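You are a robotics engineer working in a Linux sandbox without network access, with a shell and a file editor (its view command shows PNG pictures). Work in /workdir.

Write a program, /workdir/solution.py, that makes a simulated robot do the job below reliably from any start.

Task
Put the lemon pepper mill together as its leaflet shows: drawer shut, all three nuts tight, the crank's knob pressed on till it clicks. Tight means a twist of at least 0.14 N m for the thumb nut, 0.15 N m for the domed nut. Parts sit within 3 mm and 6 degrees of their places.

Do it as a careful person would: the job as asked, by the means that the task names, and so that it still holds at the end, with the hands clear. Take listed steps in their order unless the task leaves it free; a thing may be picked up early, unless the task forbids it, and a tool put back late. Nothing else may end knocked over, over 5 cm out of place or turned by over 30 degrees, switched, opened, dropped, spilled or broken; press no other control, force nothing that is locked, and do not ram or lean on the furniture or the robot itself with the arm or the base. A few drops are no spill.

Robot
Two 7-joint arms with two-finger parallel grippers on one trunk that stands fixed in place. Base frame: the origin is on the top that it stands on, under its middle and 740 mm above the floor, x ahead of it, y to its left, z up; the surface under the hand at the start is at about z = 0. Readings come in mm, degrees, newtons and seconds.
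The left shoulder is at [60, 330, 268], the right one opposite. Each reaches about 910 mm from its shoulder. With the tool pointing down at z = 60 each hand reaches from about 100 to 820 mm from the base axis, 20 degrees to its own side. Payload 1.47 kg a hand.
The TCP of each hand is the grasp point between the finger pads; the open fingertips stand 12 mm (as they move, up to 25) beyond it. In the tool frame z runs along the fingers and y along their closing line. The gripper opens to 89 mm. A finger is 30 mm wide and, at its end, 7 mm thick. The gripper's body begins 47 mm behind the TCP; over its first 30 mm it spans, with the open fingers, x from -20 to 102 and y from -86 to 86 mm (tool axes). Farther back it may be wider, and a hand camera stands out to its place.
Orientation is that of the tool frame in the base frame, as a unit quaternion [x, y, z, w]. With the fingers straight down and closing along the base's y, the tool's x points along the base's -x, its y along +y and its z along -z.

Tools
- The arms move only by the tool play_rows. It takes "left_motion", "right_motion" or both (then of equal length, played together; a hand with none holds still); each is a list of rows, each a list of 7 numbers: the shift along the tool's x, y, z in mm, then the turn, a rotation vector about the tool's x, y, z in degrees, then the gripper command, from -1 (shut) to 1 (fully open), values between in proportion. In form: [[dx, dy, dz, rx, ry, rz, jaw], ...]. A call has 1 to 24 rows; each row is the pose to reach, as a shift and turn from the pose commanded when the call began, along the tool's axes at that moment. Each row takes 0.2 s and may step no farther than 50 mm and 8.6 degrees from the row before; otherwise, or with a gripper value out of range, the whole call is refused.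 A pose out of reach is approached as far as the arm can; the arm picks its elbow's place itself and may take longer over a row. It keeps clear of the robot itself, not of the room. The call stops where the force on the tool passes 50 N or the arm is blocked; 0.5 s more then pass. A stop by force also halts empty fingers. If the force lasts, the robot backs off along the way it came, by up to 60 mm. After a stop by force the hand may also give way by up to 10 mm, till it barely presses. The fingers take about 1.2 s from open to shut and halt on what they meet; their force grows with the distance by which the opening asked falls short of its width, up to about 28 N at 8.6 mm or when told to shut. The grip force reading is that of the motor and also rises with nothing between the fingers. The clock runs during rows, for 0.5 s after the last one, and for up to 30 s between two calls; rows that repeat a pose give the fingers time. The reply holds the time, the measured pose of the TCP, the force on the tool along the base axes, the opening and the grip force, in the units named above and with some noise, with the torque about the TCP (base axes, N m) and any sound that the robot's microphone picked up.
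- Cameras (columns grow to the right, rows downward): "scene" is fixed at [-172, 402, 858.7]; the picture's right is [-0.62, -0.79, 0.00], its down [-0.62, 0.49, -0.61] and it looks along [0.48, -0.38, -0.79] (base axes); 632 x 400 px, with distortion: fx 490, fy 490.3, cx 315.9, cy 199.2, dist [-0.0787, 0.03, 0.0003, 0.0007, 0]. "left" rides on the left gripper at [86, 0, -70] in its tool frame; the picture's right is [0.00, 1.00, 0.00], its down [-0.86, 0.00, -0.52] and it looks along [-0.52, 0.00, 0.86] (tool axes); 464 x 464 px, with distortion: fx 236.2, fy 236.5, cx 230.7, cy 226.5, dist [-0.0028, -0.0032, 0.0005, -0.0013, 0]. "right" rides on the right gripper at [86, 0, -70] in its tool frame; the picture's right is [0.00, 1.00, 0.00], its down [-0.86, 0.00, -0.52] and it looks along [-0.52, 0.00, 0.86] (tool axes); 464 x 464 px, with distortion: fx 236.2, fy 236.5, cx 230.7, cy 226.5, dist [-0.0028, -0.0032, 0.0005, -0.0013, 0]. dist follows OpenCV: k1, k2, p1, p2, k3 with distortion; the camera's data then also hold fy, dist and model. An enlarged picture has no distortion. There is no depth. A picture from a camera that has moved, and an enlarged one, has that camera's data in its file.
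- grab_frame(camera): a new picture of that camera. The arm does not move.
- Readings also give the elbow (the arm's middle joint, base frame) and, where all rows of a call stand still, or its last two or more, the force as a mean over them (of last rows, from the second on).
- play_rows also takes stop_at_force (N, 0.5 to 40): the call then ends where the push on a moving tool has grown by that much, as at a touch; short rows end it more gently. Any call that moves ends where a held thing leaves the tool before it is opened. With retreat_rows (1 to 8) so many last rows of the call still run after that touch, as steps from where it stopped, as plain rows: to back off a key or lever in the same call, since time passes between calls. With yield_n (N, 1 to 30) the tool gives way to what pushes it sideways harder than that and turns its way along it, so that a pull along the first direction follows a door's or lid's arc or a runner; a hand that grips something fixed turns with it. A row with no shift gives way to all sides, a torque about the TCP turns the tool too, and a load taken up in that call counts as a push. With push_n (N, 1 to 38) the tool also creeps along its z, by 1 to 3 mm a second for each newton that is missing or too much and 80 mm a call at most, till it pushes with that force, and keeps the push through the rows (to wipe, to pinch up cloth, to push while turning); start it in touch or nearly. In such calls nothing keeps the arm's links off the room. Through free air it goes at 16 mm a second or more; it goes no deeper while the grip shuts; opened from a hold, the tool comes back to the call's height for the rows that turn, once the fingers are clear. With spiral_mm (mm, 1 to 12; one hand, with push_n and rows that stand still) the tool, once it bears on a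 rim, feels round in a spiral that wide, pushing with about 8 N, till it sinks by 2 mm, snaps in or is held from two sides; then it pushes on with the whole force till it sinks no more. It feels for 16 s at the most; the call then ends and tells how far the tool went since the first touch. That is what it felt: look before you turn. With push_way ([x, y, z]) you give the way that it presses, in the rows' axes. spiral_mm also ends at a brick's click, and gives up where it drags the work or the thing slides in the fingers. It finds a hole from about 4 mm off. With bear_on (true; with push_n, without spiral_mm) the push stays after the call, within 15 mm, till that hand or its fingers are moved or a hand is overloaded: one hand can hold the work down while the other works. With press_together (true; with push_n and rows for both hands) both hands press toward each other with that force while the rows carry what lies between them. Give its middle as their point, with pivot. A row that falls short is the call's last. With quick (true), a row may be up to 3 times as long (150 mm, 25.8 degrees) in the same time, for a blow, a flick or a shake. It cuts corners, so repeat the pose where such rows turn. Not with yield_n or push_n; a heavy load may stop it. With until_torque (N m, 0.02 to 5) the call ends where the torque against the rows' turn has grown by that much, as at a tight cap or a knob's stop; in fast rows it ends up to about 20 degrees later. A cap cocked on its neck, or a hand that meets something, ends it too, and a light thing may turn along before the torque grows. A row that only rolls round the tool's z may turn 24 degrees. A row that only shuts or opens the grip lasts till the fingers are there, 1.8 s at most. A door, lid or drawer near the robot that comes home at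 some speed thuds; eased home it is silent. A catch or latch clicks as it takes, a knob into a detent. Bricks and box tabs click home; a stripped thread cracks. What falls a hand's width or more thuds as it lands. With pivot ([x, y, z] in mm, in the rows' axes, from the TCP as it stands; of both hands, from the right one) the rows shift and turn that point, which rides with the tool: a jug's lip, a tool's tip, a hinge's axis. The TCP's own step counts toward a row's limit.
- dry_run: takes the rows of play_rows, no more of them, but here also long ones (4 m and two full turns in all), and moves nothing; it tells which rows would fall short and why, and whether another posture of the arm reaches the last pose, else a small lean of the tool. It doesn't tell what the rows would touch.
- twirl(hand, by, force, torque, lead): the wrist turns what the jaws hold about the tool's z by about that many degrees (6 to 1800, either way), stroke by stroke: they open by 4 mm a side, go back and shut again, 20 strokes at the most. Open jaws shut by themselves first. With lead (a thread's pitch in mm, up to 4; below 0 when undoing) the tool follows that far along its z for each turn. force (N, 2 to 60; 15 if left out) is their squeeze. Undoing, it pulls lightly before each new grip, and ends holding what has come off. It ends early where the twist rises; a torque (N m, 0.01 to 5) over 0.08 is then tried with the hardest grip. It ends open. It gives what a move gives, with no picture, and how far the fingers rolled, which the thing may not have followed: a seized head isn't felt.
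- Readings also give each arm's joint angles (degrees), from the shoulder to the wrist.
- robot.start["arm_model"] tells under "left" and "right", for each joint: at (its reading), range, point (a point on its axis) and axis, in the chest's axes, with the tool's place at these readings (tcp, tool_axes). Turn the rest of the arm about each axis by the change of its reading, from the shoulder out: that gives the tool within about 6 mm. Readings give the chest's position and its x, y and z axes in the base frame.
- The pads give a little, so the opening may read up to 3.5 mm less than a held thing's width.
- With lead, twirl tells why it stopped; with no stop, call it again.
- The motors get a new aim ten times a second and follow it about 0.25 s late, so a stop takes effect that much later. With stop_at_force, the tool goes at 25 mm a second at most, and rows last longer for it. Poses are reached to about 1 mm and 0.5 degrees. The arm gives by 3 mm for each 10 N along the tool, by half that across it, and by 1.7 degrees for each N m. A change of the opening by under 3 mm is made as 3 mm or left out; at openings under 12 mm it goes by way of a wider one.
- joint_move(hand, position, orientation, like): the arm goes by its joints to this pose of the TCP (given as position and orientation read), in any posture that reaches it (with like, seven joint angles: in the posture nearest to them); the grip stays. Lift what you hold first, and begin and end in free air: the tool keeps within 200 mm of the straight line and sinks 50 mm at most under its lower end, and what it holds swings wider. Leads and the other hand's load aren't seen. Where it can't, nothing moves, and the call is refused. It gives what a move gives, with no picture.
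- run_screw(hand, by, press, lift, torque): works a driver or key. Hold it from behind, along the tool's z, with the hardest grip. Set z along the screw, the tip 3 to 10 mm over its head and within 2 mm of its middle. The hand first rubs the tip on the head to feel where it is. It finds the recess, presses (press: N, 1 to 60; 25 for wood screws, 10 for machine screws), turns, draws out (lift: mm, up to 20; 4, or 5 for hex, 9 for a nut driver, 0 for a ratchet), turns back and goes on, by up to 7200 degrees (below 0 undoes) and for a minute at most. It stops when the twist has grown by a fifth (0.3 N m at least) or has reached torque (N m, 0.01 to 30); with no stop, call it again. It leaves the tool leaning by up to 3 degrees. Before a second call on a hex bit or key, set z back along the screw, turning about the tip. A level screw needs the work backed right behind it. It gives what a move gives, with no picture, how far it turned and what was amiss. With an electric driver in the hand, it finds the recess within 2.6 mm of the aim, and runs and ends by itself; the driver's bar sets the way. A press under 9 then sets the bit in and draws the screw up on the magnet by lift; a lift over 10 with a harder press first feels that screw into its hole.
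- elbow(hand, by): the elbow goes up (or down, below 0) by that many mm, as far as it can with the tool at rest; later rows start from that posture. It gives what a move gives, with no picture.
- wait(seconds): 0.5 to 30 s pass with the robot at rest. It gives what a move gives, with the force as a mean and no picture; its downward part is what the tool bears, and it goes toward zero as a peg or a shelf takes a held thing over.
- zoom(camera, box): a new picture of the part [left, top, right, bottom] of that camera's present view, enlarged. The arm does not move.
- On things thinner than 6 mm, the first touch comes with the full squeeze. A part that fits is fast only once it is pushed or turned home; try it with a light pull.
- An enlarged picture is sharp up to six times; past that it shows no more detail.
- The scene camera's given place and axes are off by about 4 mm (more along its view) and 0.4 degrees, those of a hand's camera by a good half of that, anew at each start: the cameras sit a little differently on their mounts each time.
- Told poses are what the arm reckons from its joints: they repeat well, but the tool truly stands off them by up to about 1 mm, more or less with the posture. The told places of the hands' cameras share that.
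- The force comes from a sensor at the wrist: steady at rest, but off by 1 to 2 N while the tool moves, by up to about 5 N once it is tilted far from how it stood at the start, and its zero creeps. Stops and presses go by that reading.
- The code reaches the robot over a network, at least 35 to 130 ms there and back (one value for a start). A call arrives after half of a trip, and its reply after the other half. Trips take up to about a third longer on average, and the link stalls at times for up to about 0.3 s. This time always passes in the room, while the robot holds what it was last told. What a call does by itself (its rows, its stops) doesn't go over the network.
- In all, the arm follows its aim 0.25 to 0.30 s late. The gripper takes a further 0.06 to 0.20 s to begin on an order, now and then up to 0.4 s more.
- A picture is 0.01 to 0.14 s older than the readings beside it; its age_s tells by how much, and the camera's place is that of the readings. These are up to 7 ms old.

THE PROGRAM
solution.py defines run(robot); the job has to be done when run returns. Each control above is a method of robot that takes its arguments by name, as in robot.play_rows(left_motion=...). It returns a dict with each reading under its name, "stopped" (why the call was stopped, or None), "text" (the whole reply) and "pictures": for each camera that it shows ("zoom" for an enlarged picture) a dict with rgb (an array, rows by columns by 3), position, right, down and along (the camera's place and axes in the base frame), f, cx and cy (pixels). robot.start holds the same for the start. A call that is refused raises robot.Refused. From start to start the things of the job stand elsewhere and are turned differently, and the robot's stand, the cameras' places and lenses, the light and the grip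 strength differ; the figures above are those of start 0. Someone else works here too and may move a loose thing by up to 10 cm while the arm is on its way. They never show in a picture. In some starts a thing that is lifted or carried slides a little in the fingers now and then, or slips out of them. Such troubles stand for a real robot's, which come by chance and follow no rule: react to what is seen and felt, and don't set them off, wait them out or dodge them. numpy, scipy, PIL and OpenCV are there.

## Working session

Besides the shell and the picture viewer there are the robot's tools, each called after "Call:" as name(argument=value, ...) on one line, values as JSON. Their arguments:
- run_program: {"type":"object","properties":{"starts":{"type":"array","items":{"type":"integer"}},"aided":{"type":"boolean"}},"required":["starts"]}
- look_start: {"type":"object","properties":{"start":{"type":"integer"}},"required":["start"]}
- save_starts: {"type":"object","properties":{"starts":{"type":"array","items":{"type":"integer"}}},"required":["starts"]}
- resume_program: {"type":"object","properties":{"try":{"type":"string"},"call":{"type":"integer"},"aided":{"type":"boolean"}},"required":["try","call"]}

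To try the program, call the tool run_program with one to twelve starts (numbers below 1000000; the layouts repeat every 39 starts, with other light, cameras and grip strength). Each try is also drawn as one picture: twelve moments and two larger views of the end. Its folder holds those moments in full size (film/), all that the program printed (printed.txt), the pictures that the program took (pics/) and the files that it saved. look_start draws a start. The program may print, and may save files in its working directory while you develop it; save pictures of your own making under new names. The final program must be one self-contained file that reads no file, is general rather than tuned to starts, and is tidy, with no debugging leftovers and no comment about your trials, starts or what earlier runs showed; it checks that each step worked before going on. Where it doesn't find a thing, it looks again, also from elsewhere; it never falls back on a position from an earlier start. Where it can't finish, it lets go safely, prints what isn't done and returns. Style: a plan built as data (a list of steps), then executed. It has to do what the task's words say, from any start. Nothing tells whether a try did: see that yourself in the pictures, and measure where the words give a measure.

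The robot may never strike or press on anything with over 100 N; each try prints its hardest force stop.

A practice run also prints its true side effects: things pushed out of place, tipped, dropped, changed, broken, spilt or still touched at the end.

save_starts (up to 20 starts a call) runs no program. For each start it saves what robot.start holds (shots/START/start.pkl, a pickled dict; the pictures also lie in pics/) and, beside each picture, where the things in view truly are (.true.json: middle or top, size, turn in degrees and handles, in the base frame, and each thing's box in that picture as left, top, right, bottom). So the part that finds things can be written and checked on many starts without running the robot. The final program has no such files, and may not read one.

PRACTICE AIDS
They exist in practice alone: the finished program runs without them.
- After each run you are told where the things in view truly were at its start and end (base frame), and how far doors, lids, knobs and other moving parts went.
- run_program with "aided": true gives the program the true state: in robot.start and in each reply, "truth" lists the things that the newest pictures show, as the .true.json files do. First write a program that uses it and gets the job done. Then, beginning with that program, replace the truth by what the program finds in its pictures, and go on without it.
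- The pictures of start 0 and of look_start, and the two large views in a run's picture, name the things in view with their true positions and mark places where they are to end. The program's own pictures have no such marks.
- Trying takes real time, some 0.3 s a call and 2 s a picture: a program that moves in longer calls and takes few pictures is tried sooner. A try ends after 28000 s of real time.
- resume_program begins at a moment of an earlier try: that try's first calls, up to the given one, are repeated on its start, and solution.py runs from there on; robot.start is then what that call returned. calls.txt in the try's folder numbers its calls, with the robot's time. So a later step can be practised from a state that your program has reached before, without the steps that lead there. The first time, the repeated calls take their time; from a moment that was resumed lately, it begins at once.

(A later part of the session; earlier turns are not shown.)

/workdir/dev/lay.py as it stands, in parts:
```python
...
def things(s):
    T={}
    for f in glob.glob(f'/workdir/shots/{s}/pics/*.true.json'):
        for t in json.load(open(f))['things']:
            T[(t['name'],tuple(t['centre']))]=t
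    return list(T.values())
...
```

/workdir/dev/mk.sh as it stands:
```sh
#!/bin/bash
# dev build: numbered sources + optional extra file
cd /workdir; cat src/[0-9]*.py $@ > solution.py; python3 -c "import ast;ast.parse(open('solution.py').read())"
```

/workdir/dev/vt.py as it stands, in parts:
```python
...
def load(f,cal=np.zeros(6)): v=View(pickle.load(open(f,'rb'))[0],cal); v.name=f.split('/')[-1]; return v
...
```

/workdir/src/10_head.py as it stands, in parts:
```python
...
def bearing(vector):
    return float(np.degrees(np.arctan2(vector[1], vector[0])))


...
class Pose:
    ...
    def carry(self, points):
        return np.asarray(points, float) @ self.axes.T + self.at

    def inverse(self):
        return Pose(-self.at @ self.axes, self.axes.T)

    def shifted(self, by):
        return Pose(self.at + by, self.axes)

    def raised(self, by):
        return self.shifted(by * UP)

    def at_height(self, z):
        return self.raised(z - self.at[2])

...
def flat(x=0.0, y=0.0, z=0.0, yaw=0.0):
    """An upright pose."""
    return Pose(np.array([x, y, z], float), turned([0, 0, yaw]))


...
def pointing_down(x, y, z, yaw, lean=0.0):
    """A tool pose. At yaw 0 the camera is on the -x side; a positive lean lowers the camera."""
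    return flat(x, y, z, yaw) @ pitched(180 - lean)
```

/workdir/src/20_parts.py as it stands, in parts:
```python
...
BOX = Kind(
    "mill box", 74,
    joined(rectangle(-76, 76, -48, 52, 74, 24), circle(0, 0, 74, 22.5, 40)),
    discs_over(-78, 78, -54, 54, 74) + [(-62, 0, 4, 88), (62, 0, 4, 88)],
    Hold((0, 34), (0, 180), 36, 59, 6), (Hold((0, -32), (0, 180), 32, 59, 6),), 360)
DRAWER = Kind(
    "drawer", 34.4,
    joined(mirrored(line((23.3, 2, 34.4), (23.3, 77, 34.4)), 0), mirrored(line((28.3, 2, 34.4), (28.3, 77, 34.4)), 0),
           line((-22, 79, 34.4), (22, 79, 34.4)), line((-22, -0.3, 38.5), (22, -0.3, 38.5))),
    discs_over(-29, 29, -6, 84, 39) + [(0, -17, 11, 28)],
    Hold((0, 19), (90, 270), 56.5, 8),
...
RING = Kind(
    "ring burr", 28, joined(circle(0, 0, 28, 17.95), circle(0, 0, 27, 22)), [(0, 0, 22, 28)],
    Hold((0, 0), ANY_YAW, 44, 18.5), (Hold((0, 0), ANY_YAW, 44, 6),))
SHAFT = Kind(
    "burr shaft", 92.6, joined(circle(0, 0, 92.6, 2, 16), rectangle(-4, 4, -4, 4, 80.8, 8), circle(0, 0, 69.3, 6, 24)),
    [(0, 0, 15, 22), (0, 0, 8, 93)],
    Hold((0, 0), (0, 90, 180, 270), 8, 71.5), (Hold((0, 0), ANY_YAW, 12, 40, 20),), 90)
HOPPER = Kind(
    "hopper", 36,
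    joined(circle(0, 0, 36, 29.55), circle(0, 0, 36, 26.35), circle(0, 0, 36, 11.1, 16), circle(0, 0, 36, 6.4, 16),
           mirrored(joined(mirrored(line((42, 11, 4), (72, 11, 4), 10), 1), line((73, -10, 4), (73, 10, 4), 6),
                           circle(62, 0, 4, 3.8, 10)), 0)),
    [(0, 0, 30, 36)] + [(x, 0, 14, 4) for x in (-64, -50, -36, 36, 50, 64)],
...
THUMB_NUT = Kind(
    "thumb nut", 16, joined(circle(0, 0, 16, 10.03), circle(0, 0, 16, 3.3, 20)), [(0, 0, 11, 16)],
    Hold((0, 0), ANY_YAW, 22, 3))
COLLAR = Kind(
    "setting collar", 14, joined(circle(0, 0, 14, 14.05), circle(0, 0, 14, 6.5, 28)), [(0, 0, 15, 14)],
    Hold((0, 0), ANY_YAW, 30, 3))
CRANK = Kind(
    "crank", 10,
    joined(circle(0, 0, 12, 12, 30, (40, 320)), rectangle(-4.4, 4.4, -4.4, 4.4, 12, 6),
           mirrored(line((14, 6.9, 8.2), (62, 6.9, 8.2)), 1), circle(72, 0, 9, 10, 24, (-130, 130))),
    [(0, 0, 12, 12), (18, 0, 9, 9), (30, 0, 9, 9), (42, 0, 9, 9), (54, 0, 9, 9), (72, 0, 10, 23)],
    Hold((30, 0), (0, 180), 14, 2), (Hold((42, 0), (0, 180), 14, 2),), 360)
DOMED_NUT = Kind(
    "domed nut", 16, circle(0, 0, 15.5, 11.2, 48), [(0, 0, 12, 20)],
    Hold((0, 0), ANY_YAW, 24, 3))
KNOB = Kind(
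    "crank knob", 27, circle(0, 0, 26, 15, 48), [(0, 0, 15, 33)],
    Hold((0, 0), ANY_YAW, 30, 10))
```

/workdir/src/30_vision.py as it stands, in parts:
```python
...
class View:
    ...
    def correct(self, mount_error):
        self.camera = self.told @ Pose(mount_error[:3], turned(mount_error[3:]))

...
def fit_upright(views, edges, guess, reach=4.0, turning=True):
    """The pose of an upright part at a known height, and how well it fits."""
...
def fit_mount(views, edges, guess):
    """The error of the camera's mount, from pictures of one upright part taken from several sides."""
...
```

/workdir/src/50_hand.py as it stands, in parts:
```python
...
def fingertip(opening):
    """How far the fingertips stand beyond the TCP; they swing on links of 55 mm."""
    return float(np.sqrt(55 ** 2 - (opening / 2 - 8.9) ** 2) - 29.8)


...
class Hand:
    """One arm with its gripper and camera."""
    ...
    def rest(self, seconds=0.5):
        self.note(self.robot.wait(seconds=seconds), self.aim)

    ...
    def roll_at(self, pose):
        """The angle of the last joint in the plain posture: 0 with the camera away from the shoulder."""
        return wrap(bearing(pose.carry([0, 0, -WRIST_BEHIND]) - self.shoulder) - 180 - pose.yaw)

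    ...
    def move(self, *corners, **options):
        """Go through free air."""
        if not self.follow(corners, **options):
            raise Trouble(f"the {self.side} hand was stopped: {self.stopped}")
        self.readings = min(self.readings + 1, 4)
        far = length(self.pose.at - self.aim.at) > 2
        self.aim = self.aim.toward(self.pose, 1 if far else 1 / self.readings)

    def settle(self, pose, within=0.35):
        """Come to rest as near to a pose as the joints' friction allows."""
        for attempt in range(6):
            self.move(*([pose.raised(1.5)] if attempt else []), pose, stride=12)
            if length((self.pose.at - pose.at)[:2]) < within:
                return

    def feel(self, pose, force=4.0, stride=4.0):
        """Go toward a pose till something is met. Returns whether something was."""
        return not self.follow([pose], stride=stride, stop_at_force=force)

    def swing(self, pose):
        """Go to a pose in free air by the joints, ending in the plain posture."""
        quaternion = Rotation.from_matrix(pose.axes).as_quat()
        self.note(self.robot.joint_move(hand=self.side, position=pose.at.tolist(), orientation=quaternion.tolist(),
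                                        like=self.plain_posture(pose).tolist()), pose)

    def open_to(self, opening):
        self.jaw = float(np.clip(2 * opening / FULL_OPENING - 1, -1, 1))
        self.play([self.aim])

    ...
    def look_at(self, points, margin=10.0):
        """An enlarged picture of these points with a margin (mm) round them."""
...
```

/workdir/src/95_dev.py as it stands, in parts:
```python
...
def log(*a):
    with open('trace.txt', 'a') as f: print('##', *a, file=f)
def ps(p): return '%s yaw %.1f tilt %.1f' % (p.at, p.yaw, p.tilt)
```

```bash
cd /workdir && python3 -c "
import sys; sys.path.insert(0,'dev')
from lay import *
for t in things(37): print(t)
"; python3 dev/lay.py | grep -v '^[0-9]' | sed -E 's/ (lemon|juic|glass|coaster|strain|spind|bowl|cone)[^)]*\)//g' | cut -c1-420 | cat -n | head -45
```

```text
{'name': 'mill box', 'centre': [289.0, 43.0, 44.0], 'size': [156.0, 108.0, 88.0], 'yaw': -92.0, 'tilt': 0, 'foot_top_z': [0.0, 88.0], 'box': [-12, -2, 143, 120]}
{'name': 'mill drawer', 'centre': [85.0, 182.0, 20.0], 'size': [58.0, 110.0, 39.0], 'yaw': 53.0, 'tilt': 0, 'foot_top_z': [0.0, 39.0]}
{'name': 'ring burr', 'centre': [371.0, 348.0, 14.0], 'size': [44.0, 44.0, 28.0], 'yaw': -160.0, 'tilt': 0, 'foot_top_z': [0.0, 28.0], 'box': [287, 117, 323, 153]}
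{'name': 'burr shaft', 'centre': [289.0, 277.0, 46.0], 'size': [30.0, 30.0, 93.0], 'yaw': 37.0, 'tilt': 0, 'foot_top_z': [0.0, 93.0], 'box': [246, 51, 270, 80]}
{'name': 'copper hopper', 'centre': [378.0, 224.0, 18.0], 'size': [146.0, 59.0, 36.0], 'yaw': 83.0, 'tilt': 0, 'foot_top_z': [0.0, 36.0], 'box': [168, 118, 268, 165]}
{'name': 'setting collar', 'centre': [151.0, -14.0, 7.0], 'size': [30.0, 30.0, 14.0], 'yaw': 61.0, 'tilt': 0, 'foot_top_z': [0.0, 14.0]}
{'name': 'crank', 'centre': [145.0, -102.0, 12.0], 'size': [94.0, 24.0, 23.0], 'yaw': -15.0, 'tilt': 0, 'foot_top_z': [0.0, 23.0]}
{'name': 'thumb nut', 'centre': [253.0, -143.0, 8.0], 'size': [22.0, 22.0, 16.0], 'yaw': 49.0, 'tilt': 0, 'foot_top_z': [0.0, 16.0]}
{'name': 'thumb nut', 'centre': [245.0, -75.0, 8.0], 'size': [22.0, 22.0, 16.0], 'yaw': 145.0, 'tilt': 0, 'foot_top_z': [0.0, 16.0]}
{'name': 'domed nut', 'centre': [375.0, -27.0, 10.0], 'size': [24.0, 24.0, 20.0], 'yaw': 98.0, 'tilt': 0, 'foot_top_z': [0.0, 20.0], 'box': [33, 128, 55, 147]}
{'name': 'crank knob', 'centre': [421.0, -78.0, 17.0], 'size': [30.0, 30.0, 33.0], 'yaw': -57.0, 'tilt': 0, 'foot_top_z': [0.0, 33.0], 'box': [3, 160, 36, 182]}
{'name': 'leaflet', 'centre': [565.0, 43.0, 133.0], 'size': [420.0, 193.0, 265.0], 'yaw': -90.0, 'tilt': 0, 'foot_top_z': [0.0, 265.0], 'box': [-13, 195, 241, 410]}
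{'name': 'juice glass', 'centre': [300.0, -360.0, 31.0], 'size': [44.0, 44.0, 62.0], 'yaw': -90.0, 'tilt': 0, 'foot_top_z': [0.0, 62.0]}
     1	     shaft(49,207) hop(383,288) crk(389,-34) knob(245,-292) dn(302,-215) LF(563,64,y-89) BOX(264,10,y-121) DRW(227,187,y-165) ring(211,342) col(120,-248) tn(163,-170) tn(430,122)
     2	     shaft(274,230) hop(293,400) crk(404,-64) knob(303,-41) dn(431,-150) large LF(581,116,y-92) BOX(372,94,y-115) DRW(404,297,y95) ring(224,-35) col(297,-180) tn(293,-124) tn(130,-246)
     3	     shaft(194,299) hop(433,210) crk(172,-187) knob(238,-69) dn(112,22) LF(606,69,y-93) BOX(361,25,y-62) DRW(307,224,y-6) ring(226,218) col(478,-230) tn(172,76) tn(363,-101)
     4	     shaft(356,381) hop(407,611) crk(428,454) knob(504,288) dn(294,240) LF(597,564,y-92) LF(609,-175,y-90) BOX(248,512,y71) DRW(250,743,y69) ring(142,654) col(439,288) spouted tn(277,331) tn(374,166)
     5	     shaft(418,250) hop(366,353) crk(280,-44) knob(348,-178) dn(220,-190) LF(559,50,y-90) BOX(364,93,y72) DRW(78,195,y-60) ring(155,73) col(387,-39) tn(213,-293) tn(415,-163)
     6	     shaft(364,261) hop(387,394) crk(208,-3) knob(303,-198) dn(356,170) LF(603,149,y-92) BOX(379,66,y-8) DRW(240,368,y-147) ring(223,104) col(105,-59) spouted tn(428,204) tn(395,-111)
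     7	     shaft(329,508) hop(567,446) crk(283,221) knob(361,49) dn(376,-93) LF(613,144,y-89) BOX(392,175,y93) DRW(159,448,y132) ring(312,386) col(457,47) tn(153,265) tn(221,-72)
     8	     shaft(452,801) hop(393,639) crk(250,205) knob(400,459) dn(110,435) drip large BOX(257,496,y107) DRW(209,708,y125) ring(73,656) col(356,361) spouted tn(459,401) tn(402,298)
     9	     shaft(179,358) hop(351,245) crk(354,-123) knob(238,6) dn(108,0) LF(559,83,y-93) BOX(351,58,y107) DRW(212,181,y174) ring(98,74) col(127,-88) tn(31,119) tn(273,-68)
    10	     shaft(169,333) hop(309,348) crk(109,84) knob(377,-109) dn(277,-186) LF(559,100,y-90) BOX(328,101,y105) DRW(159,-77,y30) ring(68,203) col(200,73) tn(253,-55) tn(71,-146)
    11	     shaft(269,496) hop(423,580) crk(369,151) knob(120,174) dn(189,-26) drip large LF(606,202,y-90) BOX(334,323,y93) DRW(166,483,y-63) ring(197,295) col(232,26) spouted tn(184,377) tn(344,36)
    12	     shaft(278,407) hop(357,336) crk(209,-43) knob(337,-122) dn(101,-133) large LF(599,154,y-91) BOX(370,104,y101) DRW(208,248,y-31) ring(237,91) col(277,-232) spouted tn(365,-25) tn(283,-70)
    13	     shaft(303,102) hop(283,257) crk(77,-107) knob(178,-22) dn(181,-160) LF(563,34,y-90) BOX(347,-5,y-171) DRW(144,89,y-93) ring(380,157) col(8,-196) tn(277,-205) tn(239,-113)
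    14	     shaft(217,297) hop(401,333) crk(296,-155) knob(376,-222) dn(311,-200) LF(536,-28,y-87) BOX(300,56,y92) DRW(150,40,y-139) ring(174,186) col(286,-81) tn(203,-117) tn(141,-59)
    15	     shaft(473,207) hop(282,297) crk(479,-174) knob(254,215) dn(242,-22) LF(614,147,y-91) BOX(356,102,y-85) DRW(145,38,y67) ring(189,156) col(363,-33) tn(261,162) tn(148,-72)
    16	     shaft(289,229) hop(375,291) crk(218,65) knob(165,-252) dn(406,-71) large LF(559,100,y-90) BOX(347,101,y-84) DRW(83,180,y36) ring(223,417) col(87,-53) tn(267,-44) tn(403,-187)
    17	     shaft(213,286) hop(435,334) crk(338,-133) knob(427,172) dn(386,-235) large LF(609,99,y-89) BOX(338,28,y-27) DRW(224,374,y73) ring(364,209) col(169,-167) tn(176,-233) tn(108,103)
    18	     shaft(367,140) hop(388,266) crk(376,-139) knob(373,-249) dn(148,124) large LF(603,80,y-93) BOX(388,21,y-86) DRW(209,-4,y11) ring(270,242) col(180,-174) spouted tn(282,42) tn(293,-97)
    19	     shaft(335,523) hop(432,531) crk(411,70) knob(318,41) dn(489,102) drip large LF(618,282,y-90) BOX(356,237,y-65) DRW(146,490,y71) ring(239,371) col(428,-38) spouted tn(245,316) tn(210,160)
    20	     shaft(267,-12) hop(412,182) crk(121,85) knob(286,54) dn(165,-83) LF(562,57,y-90) BOX(335,-168,y24) DRW(244,207,y-149) ring(195,310) col(112,-89) tn(226,-349) tn(178,-17)
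    21	     shaft(286,410) hop(440,484) crk(429,111) knob(211,137) dn(265,89) large LF(605,291,y-89) BOX(305,252,y176) DRW(173,449,y-106) ring(188,601) col(287,-1) spouted tn(361,519) tn(424,240)
    22	     shaft(371,355) hop(349,194) crk(290,-177) knob(69,-177) dn(349,-257) large LF(555,29,y-88) BOX(377,-2,y91) DRW(134,29,y-144) ring(144,165) col(263,53) tn(211,-86) tn(120,-131)
    23	     shaft(306,519) hop(414,513) crk(164,39) knob(356,148) dn(414,242) large LF(615,304,y-91) BOX(263,285,y-123) DRW(191,452,y-99) col(399,78) spouted tn(218,134) tn(292,111)
    24	     shaft(384,321) hop(350,180) crk(143,-18) knob(162,-143) dn(286,-172) large LF(560,111,y-90) BOX(342,-38,y-118) DRW(171,208,y-120) ring(326,318) col(232,-221) tn(150,-321) tn(352,99)
    25	     shaft(347,516) hop(403,659) crk(341,118) knob(213,284) dn(343,235) large LF(543,369,y-92) LF(559,-325,y-90) BOX(349,385,y-72) DRW(157,567,y16) ring(0,562) col(124,51) spouted tn(263,168) tn(121,196)
    26	     hop(367,351) crk(454,-127) knob(259,-104) dn(396,-36) large LF(605,165,y-90) BOX(411,176,y-180) DRW(257,293,y-146) ring(203,132) col(229,-14) spouted tn(440,351) tn(223,66)
    27	     shaft(123,68) hop(444,238) crk(193,-35) knob(447,14) dn(453,78) LF(609,50,y-90) BOX(342,36,y-89) DRW(183,202,y-41) ring(318,194) col(449,-252) tn(272,-81) tn(197,46)
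    28	     shaft(345,319) hop(337,58) crk(378,202) knob(334,-117) dn(98,-14) large LF(588,85,y-94) BOX(201,78,y104) DRW(233,294,y-76) ring(415,300) col(150,-83) spouted tn(60,-129) tn(465,-204)
    29	     shaft(389,451) hop(372,321) crk(143,218) knob(223,163) dn(222,-23) LF(604,197,y-90) BOX(351,106,y-107) DRW(217,358,y18) ring(160,472) col(339,-38) tn(122,-6) tn(460,-34)
    30	     shaft(333,346) hop(438,229) crk(475,-243) knob(204,-271) dn(155,43) large LF(604,107,y-87) BOX(367,35,y-149) DRW(201,344,y45) ring(215,96) col(199,-59) spouted tn(285,-174) tn(283,-112)
    31	     shaft(202,358) hop(312,262) crk(111,-120) knob(243,-210) dn(74,96) large LF(565,49,y-89) LF(559,-625,y-90) BOX(348,7,y-76) DRW(191,187,y108) ring(212,-92) col(346,-233) spouted tn(331,139) tn(124,-238)
    32	     shaft(278,315) hop(356,346) crk(380,-170) knob(205,-62) dn(406,136) LF(550,86,y-93) BOX(212,81,y5) DRW(200,198,y90) ring(197,313) col(226,-190) tn(294,-66) tn(85,34)
    33	     shaft(131,656) hop(361,602) crk(439,318) knob(213,256) dn(290,75) drip large LF(583,302,y-86) BOX(316,405,y-80) DRW(149,498,y-38) ring(241,632) col(297,160) spouted tn(366,268) tn(214,33)
    34	     shaft(480,558) hop(180,584) crk(419,159) knob(471,-44) dn(266,374) drip large LF(611,296,y-88) BOX(387,267,y-4) DRW(209,467,y-98) ring(222,186) col(161,11) spouted tn(270,311) tn(289,129)
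    35	     shaft(248,236) hop(400,328) crk(440,-77) knob(153,-145) dn(258,-34) LF(605,182,y-91) BOX(393,79,y32) DRW(83,163,y179) ring(254,343) col(186,-6) tn(198,-203) tn(354,-70)
    36	     shaft(232,341) hop(349,518) crk(347,-29) knob(192,136) dn(395,29) LF(557,151,y-89) BOX(335,190,y92) DRW(51,487,y-153) ring(173,77) col(110,-85) tn(413,333) tn(104,222)
    37	     shaft(472,316) hop(213,67) crk(264,-163) knob(502,-169) dn(334,-48) large LF(619,77,y-90) BOX(357,103,y-85) DRW(206,303,y-25) ring(317,291) col(181,-120) spouted tn(428,-43) tn(350,-244)
    38	     shaft(289,277) hop(378,224) crk(145,-102) knob(421,-78) dn(375,-27) LF(565,43,y-90) BOX(289,43,y-92) DRW(85,182,y53) ring(371,348) col(151,-14) tn(253,-143) tn(245,-75)
    39	     shaft(243,416) hop(387,590) crk(270,120) knob(452,343) dn(133,409) large LF(609,-275,y-90) BOX(345,400,y-90) DRW(155,598,y-106) ring(188,480) col(236,353) spouted tn(362,266) tn(242,259)
    40	     shaft(49,207) hop(383,288) crk(389,-34) knob(245,-292) dn(302,-215) LF(563,64,y-89) BOX(264,10,y-121) DRW(227,187,y-165) ring(211,342) col(120,-248) tn(163,-170) tn(430,122)
```

```bash
cd /workdir && cat dev/b2.py dev/base.py dev/mont.py; ls runs/008_start37 runs/009_start37 runs/010_start0; cat runs/010_start0/trace.txt | head -30
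```

```text
import numpy as np, cv2, pickle, os
from scipy.spatial.transform import Rotation as Rot
from PIL import Image
def down(yaw): return (Rot.from_euler('z',yaw,degrees=True)*Rot.from_quat([0,1,0,0])).as_matrix()
def Rz(a): return Rot.from_euler('z',a,degrees=True).as_matrix()
def tip(w): return 12.3-42.04+np.sqrt(55**2-(35.465-(88.8-w)/2)**2)
class A:
    def __init__(s,robot,h,jaw=None):
        s.r=robot; s.h=h; s.take(robot.start); s.jaw=s.w/44.5-1 if jaw is None else jaw
    def take(s,r,tag=None):
        h=s.h; s.last=r; s.p=np.array(r[h+'_position']); s.R=Rot.from_quat(r[h+'_orientation']).as_matrix(); s.w=r[h+'_gripper_width']
        ex=[l for l in r['text'].split('\n') if not l.startswith(('left_','right_','chest','t:')) and 'joints allow' not in l]
        if tag or ex: print(tag,r['t'],s.p,'yaw %.1f'%s.yaw(),'F',r[h+'_force'],'T',r[h+'_torque'],'w',s.w,r[h+'_grip_force'],'j7',r[h+'_joint angles'][6],ex)
        return r
    def yaw(s): return np.degrees(np.arctan2(-s.R[1,0],-s.R[0,0]))
    def rows(s,rows,tag=None,**kw): return s.take(s.r.play_rows(**{s.h+'_motion':[[float(a) for a in r] for r in rows]},**kw),tag)
    def go(s,p=None,R=None,step=40,tag=None,**kw):
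        p=s.p if p is None else np.array(p,float); R=s.R if R is None else R
        while True:
            d=s.R.T@(p-s.p); rv=Rot.from_matrix(s.R.T@R).as_rotvec(degrees=True)
            n=int(max(1,np.ceil(np.linalg.norm(d)/step),np.ceil(np.linalg.norm(rv)/8))); m=min(n,24)
            r=s.rows([[*d*(i+1)/n,*rv*(i+1)/n,s.jaw] for i in range(m)],tag,**kw)
            if r['stopped'] or m==n: return r
    def fine(s,p,R=None,tag='fine'):
        for i in range(5):
            s.go(p,R)
            if np.linalg.norm((s.p-p)[:2])<.3: break
        print(tag,i,(s.p-p).round(2))
    def z(s,z,**kw): return s.go([*s.p[:2],z],**kw)
    def grip(s,w,tag=None):
        s.jaw=max(-1,min(1,w/44.5-1)); return s.rows([[0]*6+[s.jaw]],tag)
    def jm(s,p,R,like): return s.take(s.r.joint_move(hand=s.h,position=[float(a) for a in p],orientation=list(Rot.from_matrix(R).as_quat()),like=[float(a) for a in like]),'jm')
    def wait(s,tag='wait'): return s.take(s.r.wait(seconds=1),tag)
    def zoom(s,X,size,name):
        p=s.p+s.R@np.array([86,0,-70.]); C=s.R@np.array([[0,1,0],[-.856,0,-.517],[-.517,0,.856]]).T
        v=C.T@(np.array(X)-p); u=np.array([230.7,226.5])+236.2*v[:2]/v[2]; r=min(231,max(38.7,236.2*size/2/v[2])); u=np.clip(u,r,464-r)
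        rep=s.r.zoom(camera=s.h,box=[float(u[0]-r),float(u[1]-r),float(u[0]+r),float(u[1]+r)]); v=rep['pictures']['zoom']
        Image.fromarray(v['rgb']).save(f'{name}.png'); pickle.dump((v,rep.get('truth'),s.p,s.R,s.w),open(f'{name}.pkl','wb')); s.T=rep.get('truth'); return rep
    def truth(s,*names):
        T=s.r.grab_frame(camera='scene')['truth']
        for t in T:
            if any(n in t['name'] for n in names): print('   TRUE',t['name'],t['centre'],t['yaw'],t['tilt'],t['foot_top_z'],{k:v for k,v in t.items() if k not in('name','centre','yaw','tilt','foot_top_z','size')})
        return {t['name']:t for t in T}
import numpy as np, cv2, pickle
from scipy.spatial.transform import Rotation as Rot
from PIL import Image

def down(yaw):
    """tool down; yaw 0: tool x along -x, closing along y"""
    return (Rot.from_euler('z',yaw,degrees=True)*Rot.from_quat([0,1,0,0])).as_matrix()

class B:
    def __init__(s,robot):
        s.r=robot; s.last=robot.start
        s.p={h:np.array(s.last[h+'_position'],float) for h in('left','right')}
        s.R={h:Rot.from_quat(s.last[h+'_orientation']).as_matrix() for h in('left','right')}
        s.j={'left':1.,'right':1.}
    def go(s,h,p=None,R=None,jaw=None,step=40,**kw):
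        p=s.p[h] if p is None else np.array(p,float); R=s.R[h] if R is None else R
        if jaw is not None: s.j[h]=jaw
        while True:
            d=s.R[h].T@(p-s.p[h]); rv=Rot.from_matrix(s.R[h].T@R).as_rotvec(degrees=True)
            n=int(max(1,np.ceil(np.linalg.norm(d)/step),np.ceil(np.linalg.norm(rv)/8)))
            m=min(n,24)
            rows=[[*map(float,d*(i+1)/n),*map(float,rv*(i+1)/n),s.j[h]] for i in range(m)]
            s.last=s.r.play_rows(**{h+'_motion':rows},**kw)
            if s.last['stopped']:
                print('STOP',s.last['text'])
                s.p[h]=np.array(s.last[h+'_position']); s.R[h]=Rot.from_quat(s.last[h+'_orientation']).as_matrix()
                return s.last
            s.p[h]=s.p[h]+s.R[h]@d*m/n; s.R[h]=s.R[h]@Rot.from_rotvec(rv*m/n,degrees=True).as_matrix()
            if m==n: return s.last
    def save(s,name,rep):
        for k,v in rep['pictures'].items():
            Image.fromarray(v['rgb']).save(f'{name}.png')
            pickle.dump((v,rep.get('truth')),open(f'{name}.pkl','wb'))
    def cam(s,h):
        p=s.p[h]+s.R[h]@np.array([86,0,-70.])
        C=s.R[h]@np.array([[0,1,0],[-.856,0,-.517],[-.517,0,.856]]).T
        return p,C
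    def zoomat(s,h,X,size,name):
        p,C=s.cam(h); v=C.T@(np.array(X)-p); u=np.array([230.7,226.5])+236.2*v[:2]/v[2]; r=max(38.7,236.2*size/2/v[2])
        u=np.clip(u,r,464-r)
        rep=s.r.zoom(camera=h,box=[float(u[0]-r),float(u[1]-r),float(u[0]+r),float(u[1]+r)]); s.save(name,rep); return rep
import sys,glob,os
from PIL import Image,ImageDraw
def mont(files,out,cols=4,size=464):
    rows=(len(files)+cols-1)//cols
    W=Image.new('RGB',(size*cols,size*rows))
    for i,f in enumerate(files):
        im=Image.open(f).convert('RGB') if isinstance(f,str) else Image.fromarray(f[1])
        k=size/max(im.size); im=im.resize((int(im.size[0]*k),int(im.size[1]*k)),Image.LANCZOS)
        ImageDraw.Draw(im).text((3,3),('/'.join(f.split('/')[-3:]) if isinstance(f,str) else f[0]),fill=(255,255,0))
        W.paste(im,(size*(i%cols),size*(i//cols)))
    W.save(out)
if __name__=='__main__':
    mont(sys.argv[3:],'/workdir/dev/m.png',int(sys.argv[1]),int(sys.argv[2]))
runs/008_start37:
calls.txt
d_done.pkl
d_done.png
d_held.pkl
d_held.png
d_pre.pkl
d_pre.png
film
film.png
pics
printed.txt
solution.py

runs/009_start37:
calls.txt
film
film.png
pics
printed.txt
solution.py

runs/010_start0:
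calls.txt
film
film.png
pics
printed.txt
solution.py
trace.txt
v001_x.pkl
v002_x.pkl
v003_x.pkl
v004_x.pkl
v005_x.pkl
v006_x.pkl
v007_x.pkl
v008_x.pkl
v009_x.pkl
v010_x.pkl
v011_x.pkl
v012_x.pkl
v013_x.pkl
v014_x.pkl
t: 0.0 l __init__ [376.8 269.2 350.6] yaw 0.1 F [0. 0. 0.] T [0. 0. 0.] w 88.8 j [  75  -46  -40  123  -28   95 -138] 
t: 0.0 r __init__ [389.3 -46.1 335. ] yaw 0.1 F [0. 0. 0.] T [0. 0. 0.] w 88.8 j [  37   -9    4  109    0   80 -140] 
t: 1.0 l follow<move [376.2 268.7 389.9] yaw 0.1 F [ 0.   0.3 -0.3] T [-0.05  0.01  0.  ] w 88.8 j [  76  -43  -39  115  -26  100 -139] 
t: 2.0 r follow<move [388.9 -46.5 389.6] yaw 0.1 F [ 0.1 -0.1 -0.3] T [0.01 0.01 0.01] w 88.8 j [  37   -8    4   98    0   89 -140] 
t: 3.4 l follow<move [377.2 380.1 389.9] yaw 0.1 F [ 0.4  0.1 -0.2] T [-0.03  0.06  0.  ] w 88.8 j [  70  -52  -42  114  -34  106 -150] 
t: 5.2 r follow<move [ 388.5 -250.6  390.3] yaw 0.1 F [ 0.  -0.2  0.1] T [ 0.03  0.   -0.01] w 88.8 j [  28  -26  -11  115   -5   91 -161] 
t: 8.9 l swing [224.7 615.6 380. ] yaw -119.9 F [0.3 0.  0.1] T [-0.01  0.06  0.  ] w 88.8 j [-59 -28  -1 118   0  90   0] 
t: 12.8 r swing [ 340.5 -460.9  400.2] yaw 155.0 F [ 0.3 -0.2  0.1] T [0.05 0.06 0.  ] w 88.8 j [-24 -30  -1 117   0  94   0] 
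t: 14.6 l follow<move [ 59.  629.9 350. ] yaw -90.2 F [0.7 0.3 0. ] T [-0.06  0.12  0.  ] w 88.8 j [-73 -36 -12 128  -7  87   7] 
t: 15.7 l rest [ 59.8 629.9 350.1] yaw -90.3 F [0.9 0.2 0. ] T [-0.03  0.14  0.  ] w 88.8 j [-73 -36 -12 128  -7  87   7] 
PIC v001_x
t: 17.6 l follow<move [232.9 575.3 349.4] yaw -125.0 F [ 0.3  0.5 -0.2] T [-0.08  0.04 -0.01] w 88.8 j [-57 -34   1 128   1  87  -1] 
t: 18.6 l rest [232.3 575.6 349.4] yaw -125.0 F [ 0.2  0.3 -0.3] T [-0.05  0.04 -0.01] w 88.8 j [-57 -34   1 128   1  87  -1] 
PIC v002_x
t: 20.9 l follow<move [369.8 772.8 350.4] yaw -125.0 F [0.2 0.2 0.1] T [-0.04  0.03 -0.01] w 88.8 j [-55  13   0  80   0  87   0] 
t: 22.0 l rest [369.6 772.3 349.7] yaw -125.0 F [ 0.3  0.2 -0.2] T [-0.05  0.05  0.  ] w 88.8 j [-55  13   0  81   0  86   0] 
PIC v003_x
t: 24.3 l follow<move [466.5 565.7 349.1] yaw -150.1 F [ 0.2 -0.1 -0.3] T [-0.01  0.05 -0.01] w 88.8 j [-41  -1  11  99   0  83   0] 
t: 25.4 l rest [466.7 565.7 349.3] yaw -150.0 F [ 0.3  0.  -0.4] T [-0.01  0.05  0.  ] w 88.8 j [-41  -1  11  98   0  83   0] 
PIC v004_x
t: 27.3 l follow<move [349.5 407.9 348.8] yaw -165.1 F [0.5 0.6 0. ] T [-0.11  0.08  0.  ] w 88.8 j [-36 -36  14 128   8  87 -10] 
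t: 28.3 l rest [349.9 407.9 349.3] yaw -164.9 F [0.4 0.5 0. ] T [-0.09  0.06  0.  ] w 88.8 j [-36 -36  14 128   8  87 -10] 
PIC v005_x
t: 31.1 l follow<move [498.2 292.6 350.6] yaw 175.1 F [ 0.4  0.2 -0.2] T [-0.04  0.07 -0.01] w 88.8 j [-28  -9  30 105   4  82  -4] 
t: 32.1 l rest [498.1 292.6 350.5] yaw 175.0 F [ 0.4  0.2 -0.2] T [-0.03  0.06 -0.01] w 88.8 j [-28  -9  30 105   4  82  -4] 
PIC v006_x
t: 34.8 l follow<move [332.2 203.1 349.9] yaw 155.1 F [0.4 0.4 0. ] T [-0.07  0.06  0.01] w 88.8 j [-15 -40  27 127  17  90 -19] 
t: 35.8 l rest [332.2 203.2 349.9] yaw 155.1 F [ 0.2  0.5 -0.1] T [-0.09  0.04  0.01] w 88.8 j [-15 -40  27 127  17  90 -19] 
PIC v007_x
t: 38.5 l follow<move [445.   61.  349.7] yaw 144.8 F [ 0.5  0.3 -0.3] T [-0.05  0.09 -0.01] w 88.8 j [-18  -3  51  99   2  83  -2] 
```

Call:
look_start(start=37)

```text
t: 0.0
left_position: [393.5, 243.9, 299.8]
left_orientation: [-0.001, 1.0, 0.0, 0.0]
left_force: [0.0, 0.0, 0.0]
left_torque: [0.0, 0.0, 0.0]
left_gripper_width: 88.8
left_grip_force: 0.0
left_joint angles: [68.5, -37.4, -40.7, 129.0, -23.6, 81.9, -142.3]
left_elbow: [37.9, 478.9, 524.8]
right_position: [385.8, -68.1, 306.4]
right_orientation: [0.0, 1.0, 0.0, 0.0]
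right_force: [0.0, 0.0, 0.0]
right_torque: [0.0, 0.0, 0.0]
right_gripper_width: 88.8
right_grip_force: 0.0
right_joint angles: [37.6, -11.9, 1.1, 116.6, 0.2, 75.2, -141.4]
right_elbow: [52.0, -335.0, 566.0]
chest position: [0.2, 0.0, 268.0]
chest axes: [[1.0, 0.0, 0.0], [0.0, 1.0, 0.0], [0.0, 0.0, 1.0]]
pictures: runs/011_start37/pics/000_scene.png, runs/011_start37/pics/000_right.png, runs/011_start37/pics/000_left.png
```

View /workdir/runs/011_start37/pics/000_scene.png

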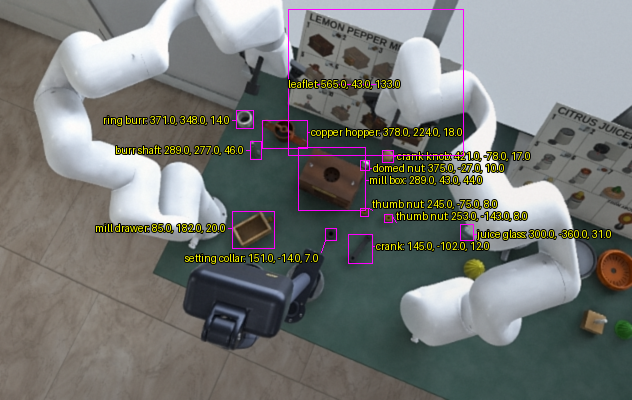

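```bash
cd /workdir && cat > src/96_truth.py <<'EOF'


KINDS = {'mill box': BOX, 'mill drawer': DRAWER, 'ring burr': RING, 'burr shaft': SHAFT, 'copper hopper': HOPPER, 'setting collar': COLLAR, 'crank': CRANK, 'thumb nut': THUMB_NUT, 'domed nut': DOMED_NUT, 'crank knob': KNOB}
def true_pose(t):
    p = flat(t['centre'][0], t['centre'][1], t['foot_top_z'][0], t['yaw'])
    if t['name'] == 'mill drawer': p = p @ flat(0, -29)
    if t['name'] == 'crank': p = p @ flat(-35, 0)
    return p
def start_things():
    import os, glob, json
    s = int(os.getcwd().split('start')[-1].split('_')[0]) % 39
    T = {}
    for f in glob.glob(f'/workdir/shots/{s}/pics/*.true.json'):
        for t in json.load(open(f))['things']: T[(t['name'], tuple(t['centre']))] = t
    return list(T.values())
def truth(robot, *names, camera='scene'):
    T = robot.grab_frame(camera=camera).get('truth') or []
    for t in T:
        if any(n in t['name'] for n in names): log('TRUE', t['name'], true_pose(t).at, t['yaw'], 'tilt', t['tilt'], t['foot_top_z'], {k: v for k, v in t.items() if k not in ('name', 'centre', 'yaw', 'tilt', 'foot_top_z', 'size', 'box')})
def polar(h, az, r, z, roll=0):
    a = np.radians(az); return pointing_down(h.shoulder[0] + r * np.cos(a), h.shoulder[1] + r * np.sin(a), z, az - 180 - roll)
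def park_both(H):
    for h in H: h.move(h.aim.at_height(390))
    H[0].move(H[0].aim.shifted([0, max(0, 380 - H[0].aim.at[1]), 0]))
    H[1].move(H[1].aim.shifted([0, min(0, -250 - H[1].aim.at[1]), 0]))
    for h, p in zip(H, [polar(H[0], 60, 330, 380), polar(H[1], -25, 310, 400)]): h.swing(p); h.home = p
def via(h, goal, z=250):
    a = h.aim; r0, r1 = h.roll_at(a), h.roll_at(goal); P = [a.at_height(max(z, a.at[2]))]
    for s in np.linspace(0, 1, 7)[1:]:
        q = a.at + s * (goal.at - a.at); P.append(pointing_down(q[0], q[1], max(z, q[2]), bearing(q - h.shoulder) - 180 - (r0 + s * (r1 - r0))))
    h.move(*P, goal)
def calib(h, box):
    views = []; base = bearing(box.at - h.shoulder) - 180
    for roll, z, off in ((-110, 160, 0), (-40, 230, 20), (30, 150, -30), (110, 190, 10)):
        via(h, pointing_down(*box.at[:2], z, base - roll) @ flat(-off), 150)
        views.append(h.look_at(box.carry(BOX.edges[:, 0])))
    err, pose, q = fit_mount(views, BOX.edges, box)
    log('calib', err, ps(pose), q); h.mount_error = err
    for v in views: v.correct(err); p, q = fit_upright([v], BOX.edges, pose); log('  ', ps(p), q)
    return pose
def best_yaw(h, at, yaws):
    return min(yaws, key=lambda y: abs(h.roll_at(pointing_down(at[0], at[1], 50, y))))
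EOF
cat > src/x_box.py <<'EOF'
def run(robot):
    H=[Hand(robot,'left'),Hand(robot,'right')]; park_both(H); h=H[1]
    T={t['name']:true_pose(t) for t in start_things()}
    box=calib(h,T['mill box'])
    at=box.carry([0,36,0]); yaw=best_yaw(h,at,[box.yaw,box.yaw+180])
    g=pointing_down(at[0],at[1],60+fingertip(34),yaw)
    via(h,g.raised(50),150); h.open_to(44); h.settle(g.raised(25)); h.look_at(box.carry(BOX.edges[:,0]))
    log('met',h.feel(g)); h.open_to(0); h.rest(1); truth(robot,'box')
    h.move(g.raised(6),stride=3); h.rest(1); truth(robot,'box')
    h.move(g.raised(15),stride=3); h.rest(1); truth(robot,'box'); h.look_at(box.carry(BOX.edges[:,0]))
    h.move(g.raised(40),stride=5); h.rest(1); truth(robot,'box'); h.look_at(box.carry(BOX.edges[:,0]))
    new=flat(200,90,0,box.yaw+0); g2=new@box.inverse()@g
    h.move(g2.raised(40),stride=10); h.rest(1); truth(robot,'box')
    new=flat(215,100,0,box.yaw+45); g2=new@box.inverse()@g
    h.move(g2.raised(40),stride=10,turn=4); h.rest(1); truth(robot,'box')
    h.feel(g2.raised(-2),8); h.open_to(44); h.move(h.aim.raised(80)); truth(robot,'box')
    print(open('trace.txt').read()[-100:])
EOF
dev/mk.sh src/x_box.py
```

```text
(no output)
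```

Call:
run_program(starts=[37], aided=true)

```text
start 37: the program ran to its end; ended at 79 s after 52 calls; force stops 0; side effects: none; picture: runs/012_start37/film.png
truly, at the start (base frame, mm): mill box middle [289.0, 43.0, 44.0], turned -92.0 degrees; mill drawer middle [85.0, 182.0, 20.0], turned 53.0 degrees; ring burr middle [371.0, 348.0, 14.0], turned -160.0 degrees; burr shaft middle [289.0, 277.0, 46.0], turned 37.0 degrees; copper hopper middle [378.0, 224.0, 18.0], turned 83.0 degrees; setting collar middle [151.0, -14.0, 7.0], turned 61.0 degrees; crank middle [145.0, -102.0, 12.0], turned -15.0 degrees; thumb nut middle [253.0, -143.0, 8.0], turned 49.0 degrees; thumb nut middle [245.0, -75.0, 8.0], turned 145.0 degrees; domed nut middle [375.0, -27.0, 10.0], turned 98.0 degrees; crank knob middle [421.0, -78.0, 17.0], turned -57.0 degrees; leaflet middle [565.0, 43.0, 133.0], turned -90.0 degrees; juice glass middle [300.0, -360.0, 31.0], turned -90.0 degrees
truly, at the end (base frame, mm): mill box middle [216.0, 101.0, 44.0], turned -47.0 degrees; mill drawer middle [85.0, 182.0, 20.0], turned 53.0 degrees; ring burr middle [371.0, 348.0, 14.0], turned -160.0 degrees; burr shaft middle [289.0, 277.0, 46.0], turned 37.0 degrees; copper hopper middle [378.0, 224.0, 18.0], turned 83.0 degrees; setting collar middle [151.0, -14.0, 7.0], turned 61.0 degrees; crank middle [145.0, -102.0, 12.0], turned -15.0 degrees; thumb nut middle [253.0, -143.0, 8.0], turned 49.0 degrees; thumb nut middle [245.0, -75.0, 8.0], turned 145.0 degrees; domed nut middle [375.0, -27.0, 10.0], turned 98.0 degrees; crank knob middle [421.0, -78.0, 17.0], turned -57.0 degrees; leaflet middle [565.0, 43.0, 133.0], turned -90.0 degrees
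43.7 j [ 35   9  34 119  -6  54 -60] 
## TRUE mill box [216. 101.   0.] -47.0 tilt 0 [0.0, 88.0] {}
```

```bash
cd /workdir && cut -c1-220 runs/012_start37/trace.txt | tail -n +8
```

```text
t: 13.6 r swing<park_both [ 341.1 -461.2  399.4] yaw 154.9 F [-0.1 -0.2 -0.2] T [ 0.03 -0.01  0.  ] w 88.8 j [-23 -30  -1 117  -1  94   1] 
t: 19.1 r follow<move<via<calib [299.5 -61.5 210.1] yaw -45.0 F [-0.1 -0.2 -0.1] T [ 0.03 -0.01  0.  ] w 88.8 j [ 33 -20  14 140   5  61 -91] 
t: 20.9 r follow<move<via<calib [289.   42.9 159.9] yaw -11.5 F [-0.3 -0.1 -0.3] T [ 0.01 -0.04  0.  ] w 88.8 j [  40   -1   19  130    1   51 -110] 
t: 22.0 r rest<calib [288.9  43.1 160.1] yaw -11.6 F [-0.2 -0.1 -0.2] T [ 0.01 -0.03  0.01] w 88.8 j [  40   -1   19  130    1   51 -110] 
PIC v001_calib
t: 25.5 r follow<move<via<calib [292.4  23.3 230.4] yaw -81.6 F [-0.3 -0.2 -0.1] T [ 0.03 -0.04  0.  ] w 88.8 j [ 35 -10  20 126   4  62 -45] 
t: 26.6 r rest<calib [292.3  23.3 230.2] yaw -81.4 F [-0.1 -0.1 -0.2] T [ 0.01 -0.02  0.  ] w 88.8 j [ 35 -10  20 126   4  63 -45] 
PIC v002_calib
t: 30.1 r follow<move<via<calib [315.4  57.6 150.1] yaw -151.5 F [-0.1 -0.2  0. ] T [ 0.04 -0.02  0.  ] w 88.8 j [ 34   5  23 125  -2  51  30] 
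t: 31.2 r rest<calib [315.4  57.5 150.1] yaw -151.4 F [-0.1 -0.1  0. ] T [ 0.03 -0.02  0.  ] w 88.8 j [ 34   5  23 125  -2  51  30] 
PIC v003_calib
t: 34.8 r follow<move<via<calib [282.7  50.9 189.8] yaw 128.3 F [-0.1  0.   0. ] T [ 0.01 -0.02  0.  ] w 88.8 j [ 35  -3  24 127   2  56 110] 
t: 35.9 r rest<calib [282.7  50.9 189.6] yaw 128.4 F [-0.2 -0.1  0. ] T [ 0.02 -0.03  0.  ] w 88.8 j [ 35  -3  24 127   2  56 110] 
PIC v004_calib
## calib [-2.15 -0.13 -0.17  0.1  -0.07  0.04] [289.67  42.57   0.  ] yaw -92.2 tilt 0.0 0.9632352941176471
##    [289.7   42.56   0.  ] yaw -92.2 tilt 0.0 1.0
##    [289.63  42.57   0.  ] yaw -92.2 tilt 0.0 1.0
##    [289.77  42.59   0.  ] yaw -92.2 tilt 0.0 0.9852941176470589
##    [289.56  42.57   0.  ] yaw -92.2 tilt 0.0 0.8602941176470589
t: 40.7 r follow<move<via [325.2  41.3 134.9] yaw -91.9 F [0.1 0.  0.2] T [0.01 0.02 0.  ] w 88.8 j [ 32   5  23 128  -3  48 -31] 
t: 42.3 r open_to [325.   41.2 134.8] yaw -91.9 F [0.1 0.  0. ] T [0.   0.01 0.  ] w 44.4 j [ 32   5  23 128  -3  48 -31] 
t: 43.6 r follow<move<settle [325.1  41.4 109. ] yaw -91.9 F [-0.2  0.   0.1] T [ 0.   -0.03  0.01] w 44.4 j [ 32   8  23 129  -5  44 -30] 
t: 44.7 r follow<move<settle [325.7  41.4 109.2] yaw -92.5 F [-0.2 -0.1  0.1] T [ 0.02 -0.02  0.01] w 44.4 j [ 32   8  23 130  -4  43 -30] 
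t: 45.8 r rest [325.6  41.3 109.2] yaw -92.5 F [ 0.  -0.1  0.2] T [0.02 0.   0.01] w 44.4 j [ 32   8  23 130  -4  43 -30] 
PIC v005_x
t: 47.9 r follow<feel [325.7  41.1  84.3] yaw -92.5 F [-0.1  0.3  0.1] T [-0.05 -0.01  0.01] w 44.4 j [ 32  11  22 131  -6  39 -29] 
## met False
t: 49.3 r open_to [323.9  41.2  84.6] yaw -92.1 F [-3.3  0.   1.5] T [-0.04  0.09  0.  ] w 34.7 j [ 32  11  22 130  -6  40 -29] 
t: 50.9 r rest [324.   41.2  84.6] yaw -92.1 F [-2.7  0.5  0.3] T [-0.12 -0.06 -0.2 ] w 34.7 j [ 32  11  22 130  -6  40 -29] 
## TRUE mill box [289.  43.   0.] -92.0 tilt 0 [0.0, 88.0] {}
t: 52.1 r follow<move [325.5  40.7  88.2] yaw -92.3 F [-0.2  0.  -7.1] T [ 0.   -0.27  0.  ] w 34.7 j [ 32  10  22 131  -6  40 -29] 
t: 53.7 r rest [325.8  41.   88.5] yaw -92.3 F [-0.1 -0.1 -7.1] T [ 0.01 -0.24  0.  ] w 34.7 j [ 32  10  22 130  -6  40 -29] 
## TRUE mill box [291.  42.   3.] -92.0 tilt 0 [3.0, 92.0] {}
t: 55.2 r follow<move [325.9  41.2 102.9] yaw -92.3 F [ 0.1  0.2 -7. ] T [-0.04 -0.22  0.  ] w 34.7 j [ 32   9  23 130  -5  42 -30] 
t: 56.8 r rest [325.8  41.1 102.5] yaw -92.3 F [ 0.   0.1 -7. ] T [-0.02 -0.22  0.  ] w 34.7 j [ 32   9  23 130  -5  42 -30] 
## TRUE mill box [291.  43.  18.] -92.0 tilt 0 [18.0, 106.0] {}
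t: 57.9 r rest [325.9  41.1 102.5] yaw -92.3 F [ 0.1  0.1 -7. ] T [-0.03 -0.22  0.  ] w 34.7 j [ 32   9  23 130  -5  42 -30] 
PIC v006_x
t: 59.6 r follow<move [326.   41.5 123.9] yaw -92.3 F [-0.2 -0.2 -7. ] T [ 0.01 -0.25  0.  ] w 34.7 j [ 31   6  23 128  -3  46 -31] 
t: 61.4 r rest [325.9  41.5 123.7] yaw -92.3 F [-0.2  0.1 -7.1] T [-0.02 -0.26  0.  ] w 34.7 j [ 31   6  23 128  -3  46 -31] 
## TRUE mill box [291.  43.  39.] -92.0 tilt 0 [39.0, 128.0] {}
t: 62.5 r rest [325.9  41.5 123.7] yaw -92.3 F [-0.1 -0.1 -7. ] T [ 0.   -0.24  0.  ] w 34.7 j [ 31   6  23 128  -3  46 -31] 
PIC v007_x
t: 65.5 r follow<move [236.1  88.5 124.4] yaw -92.3 F [ 0.2 -0.4 -7.3] T [ 0.05 -0.21  0.01] w 34.7 j [ 38   6  29 129  -4  46 -18] 
t: 67.0 r rest [235.9  88.4 124. ] yaw -92.3 F [ 0.1 -0.4 -7.3] T [ 0.06 -0.22  0.  ] w 34.7 j [ 38   6  29 129  -4  46 -18] 
## TRUE mill box [201.  90.  39.] -92.0 tilt 0 [39.0, 128.0] {}
t: 70.1 r follow<move [241.4 124.8 123.9] yaw -47.3 F [-0.1 -0.1 -7.1] T [ 0.17 -0.19  0.  ] w 34.7 j [ 36  13  33 121  -9  48 -58] 
t: 71.7 r rest [241.3 124.7 123.9] yaw -47.3 F [-0.1  0.  -6.9] T [ 0.16 -0.2   0.01] w 34.7 j [ 37  13  33 121  -9  48 -58] 
## TRUE mill box [216. 101.  39.] -47.0 tilt 0 [39.0, 128.0] {}
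t: 74.6 r follow<feel [241.  125.3  84.6] yaw -46.9 F [-0.5  0.5 -4.5] T [ 0.23 -0.03  0.03] w 34.7 j [ 38  18  31 122 -14  43 -55] 
t: 77.3 r open_to [241.2 124.5  84.6] yaw -46.9 F [-0.2 -0.1  0.3] T [ 0.02 -0.03  0.  ] w 43.7 j [ 38  18  31 122 -14  43 -55] 
t: 78.5 r follow<move [240.9 124.3 162.5] yaw -46.9 F [ 0.1 -0.1  0. ] T [0.01 0.02 0.  ] w 43.7 j [ 35   9  34 119  -6  54 -60] 
## TRUE mill box [216. 101.   0.] -47.0 tilt 0 [0.0, 88.0] {}
```

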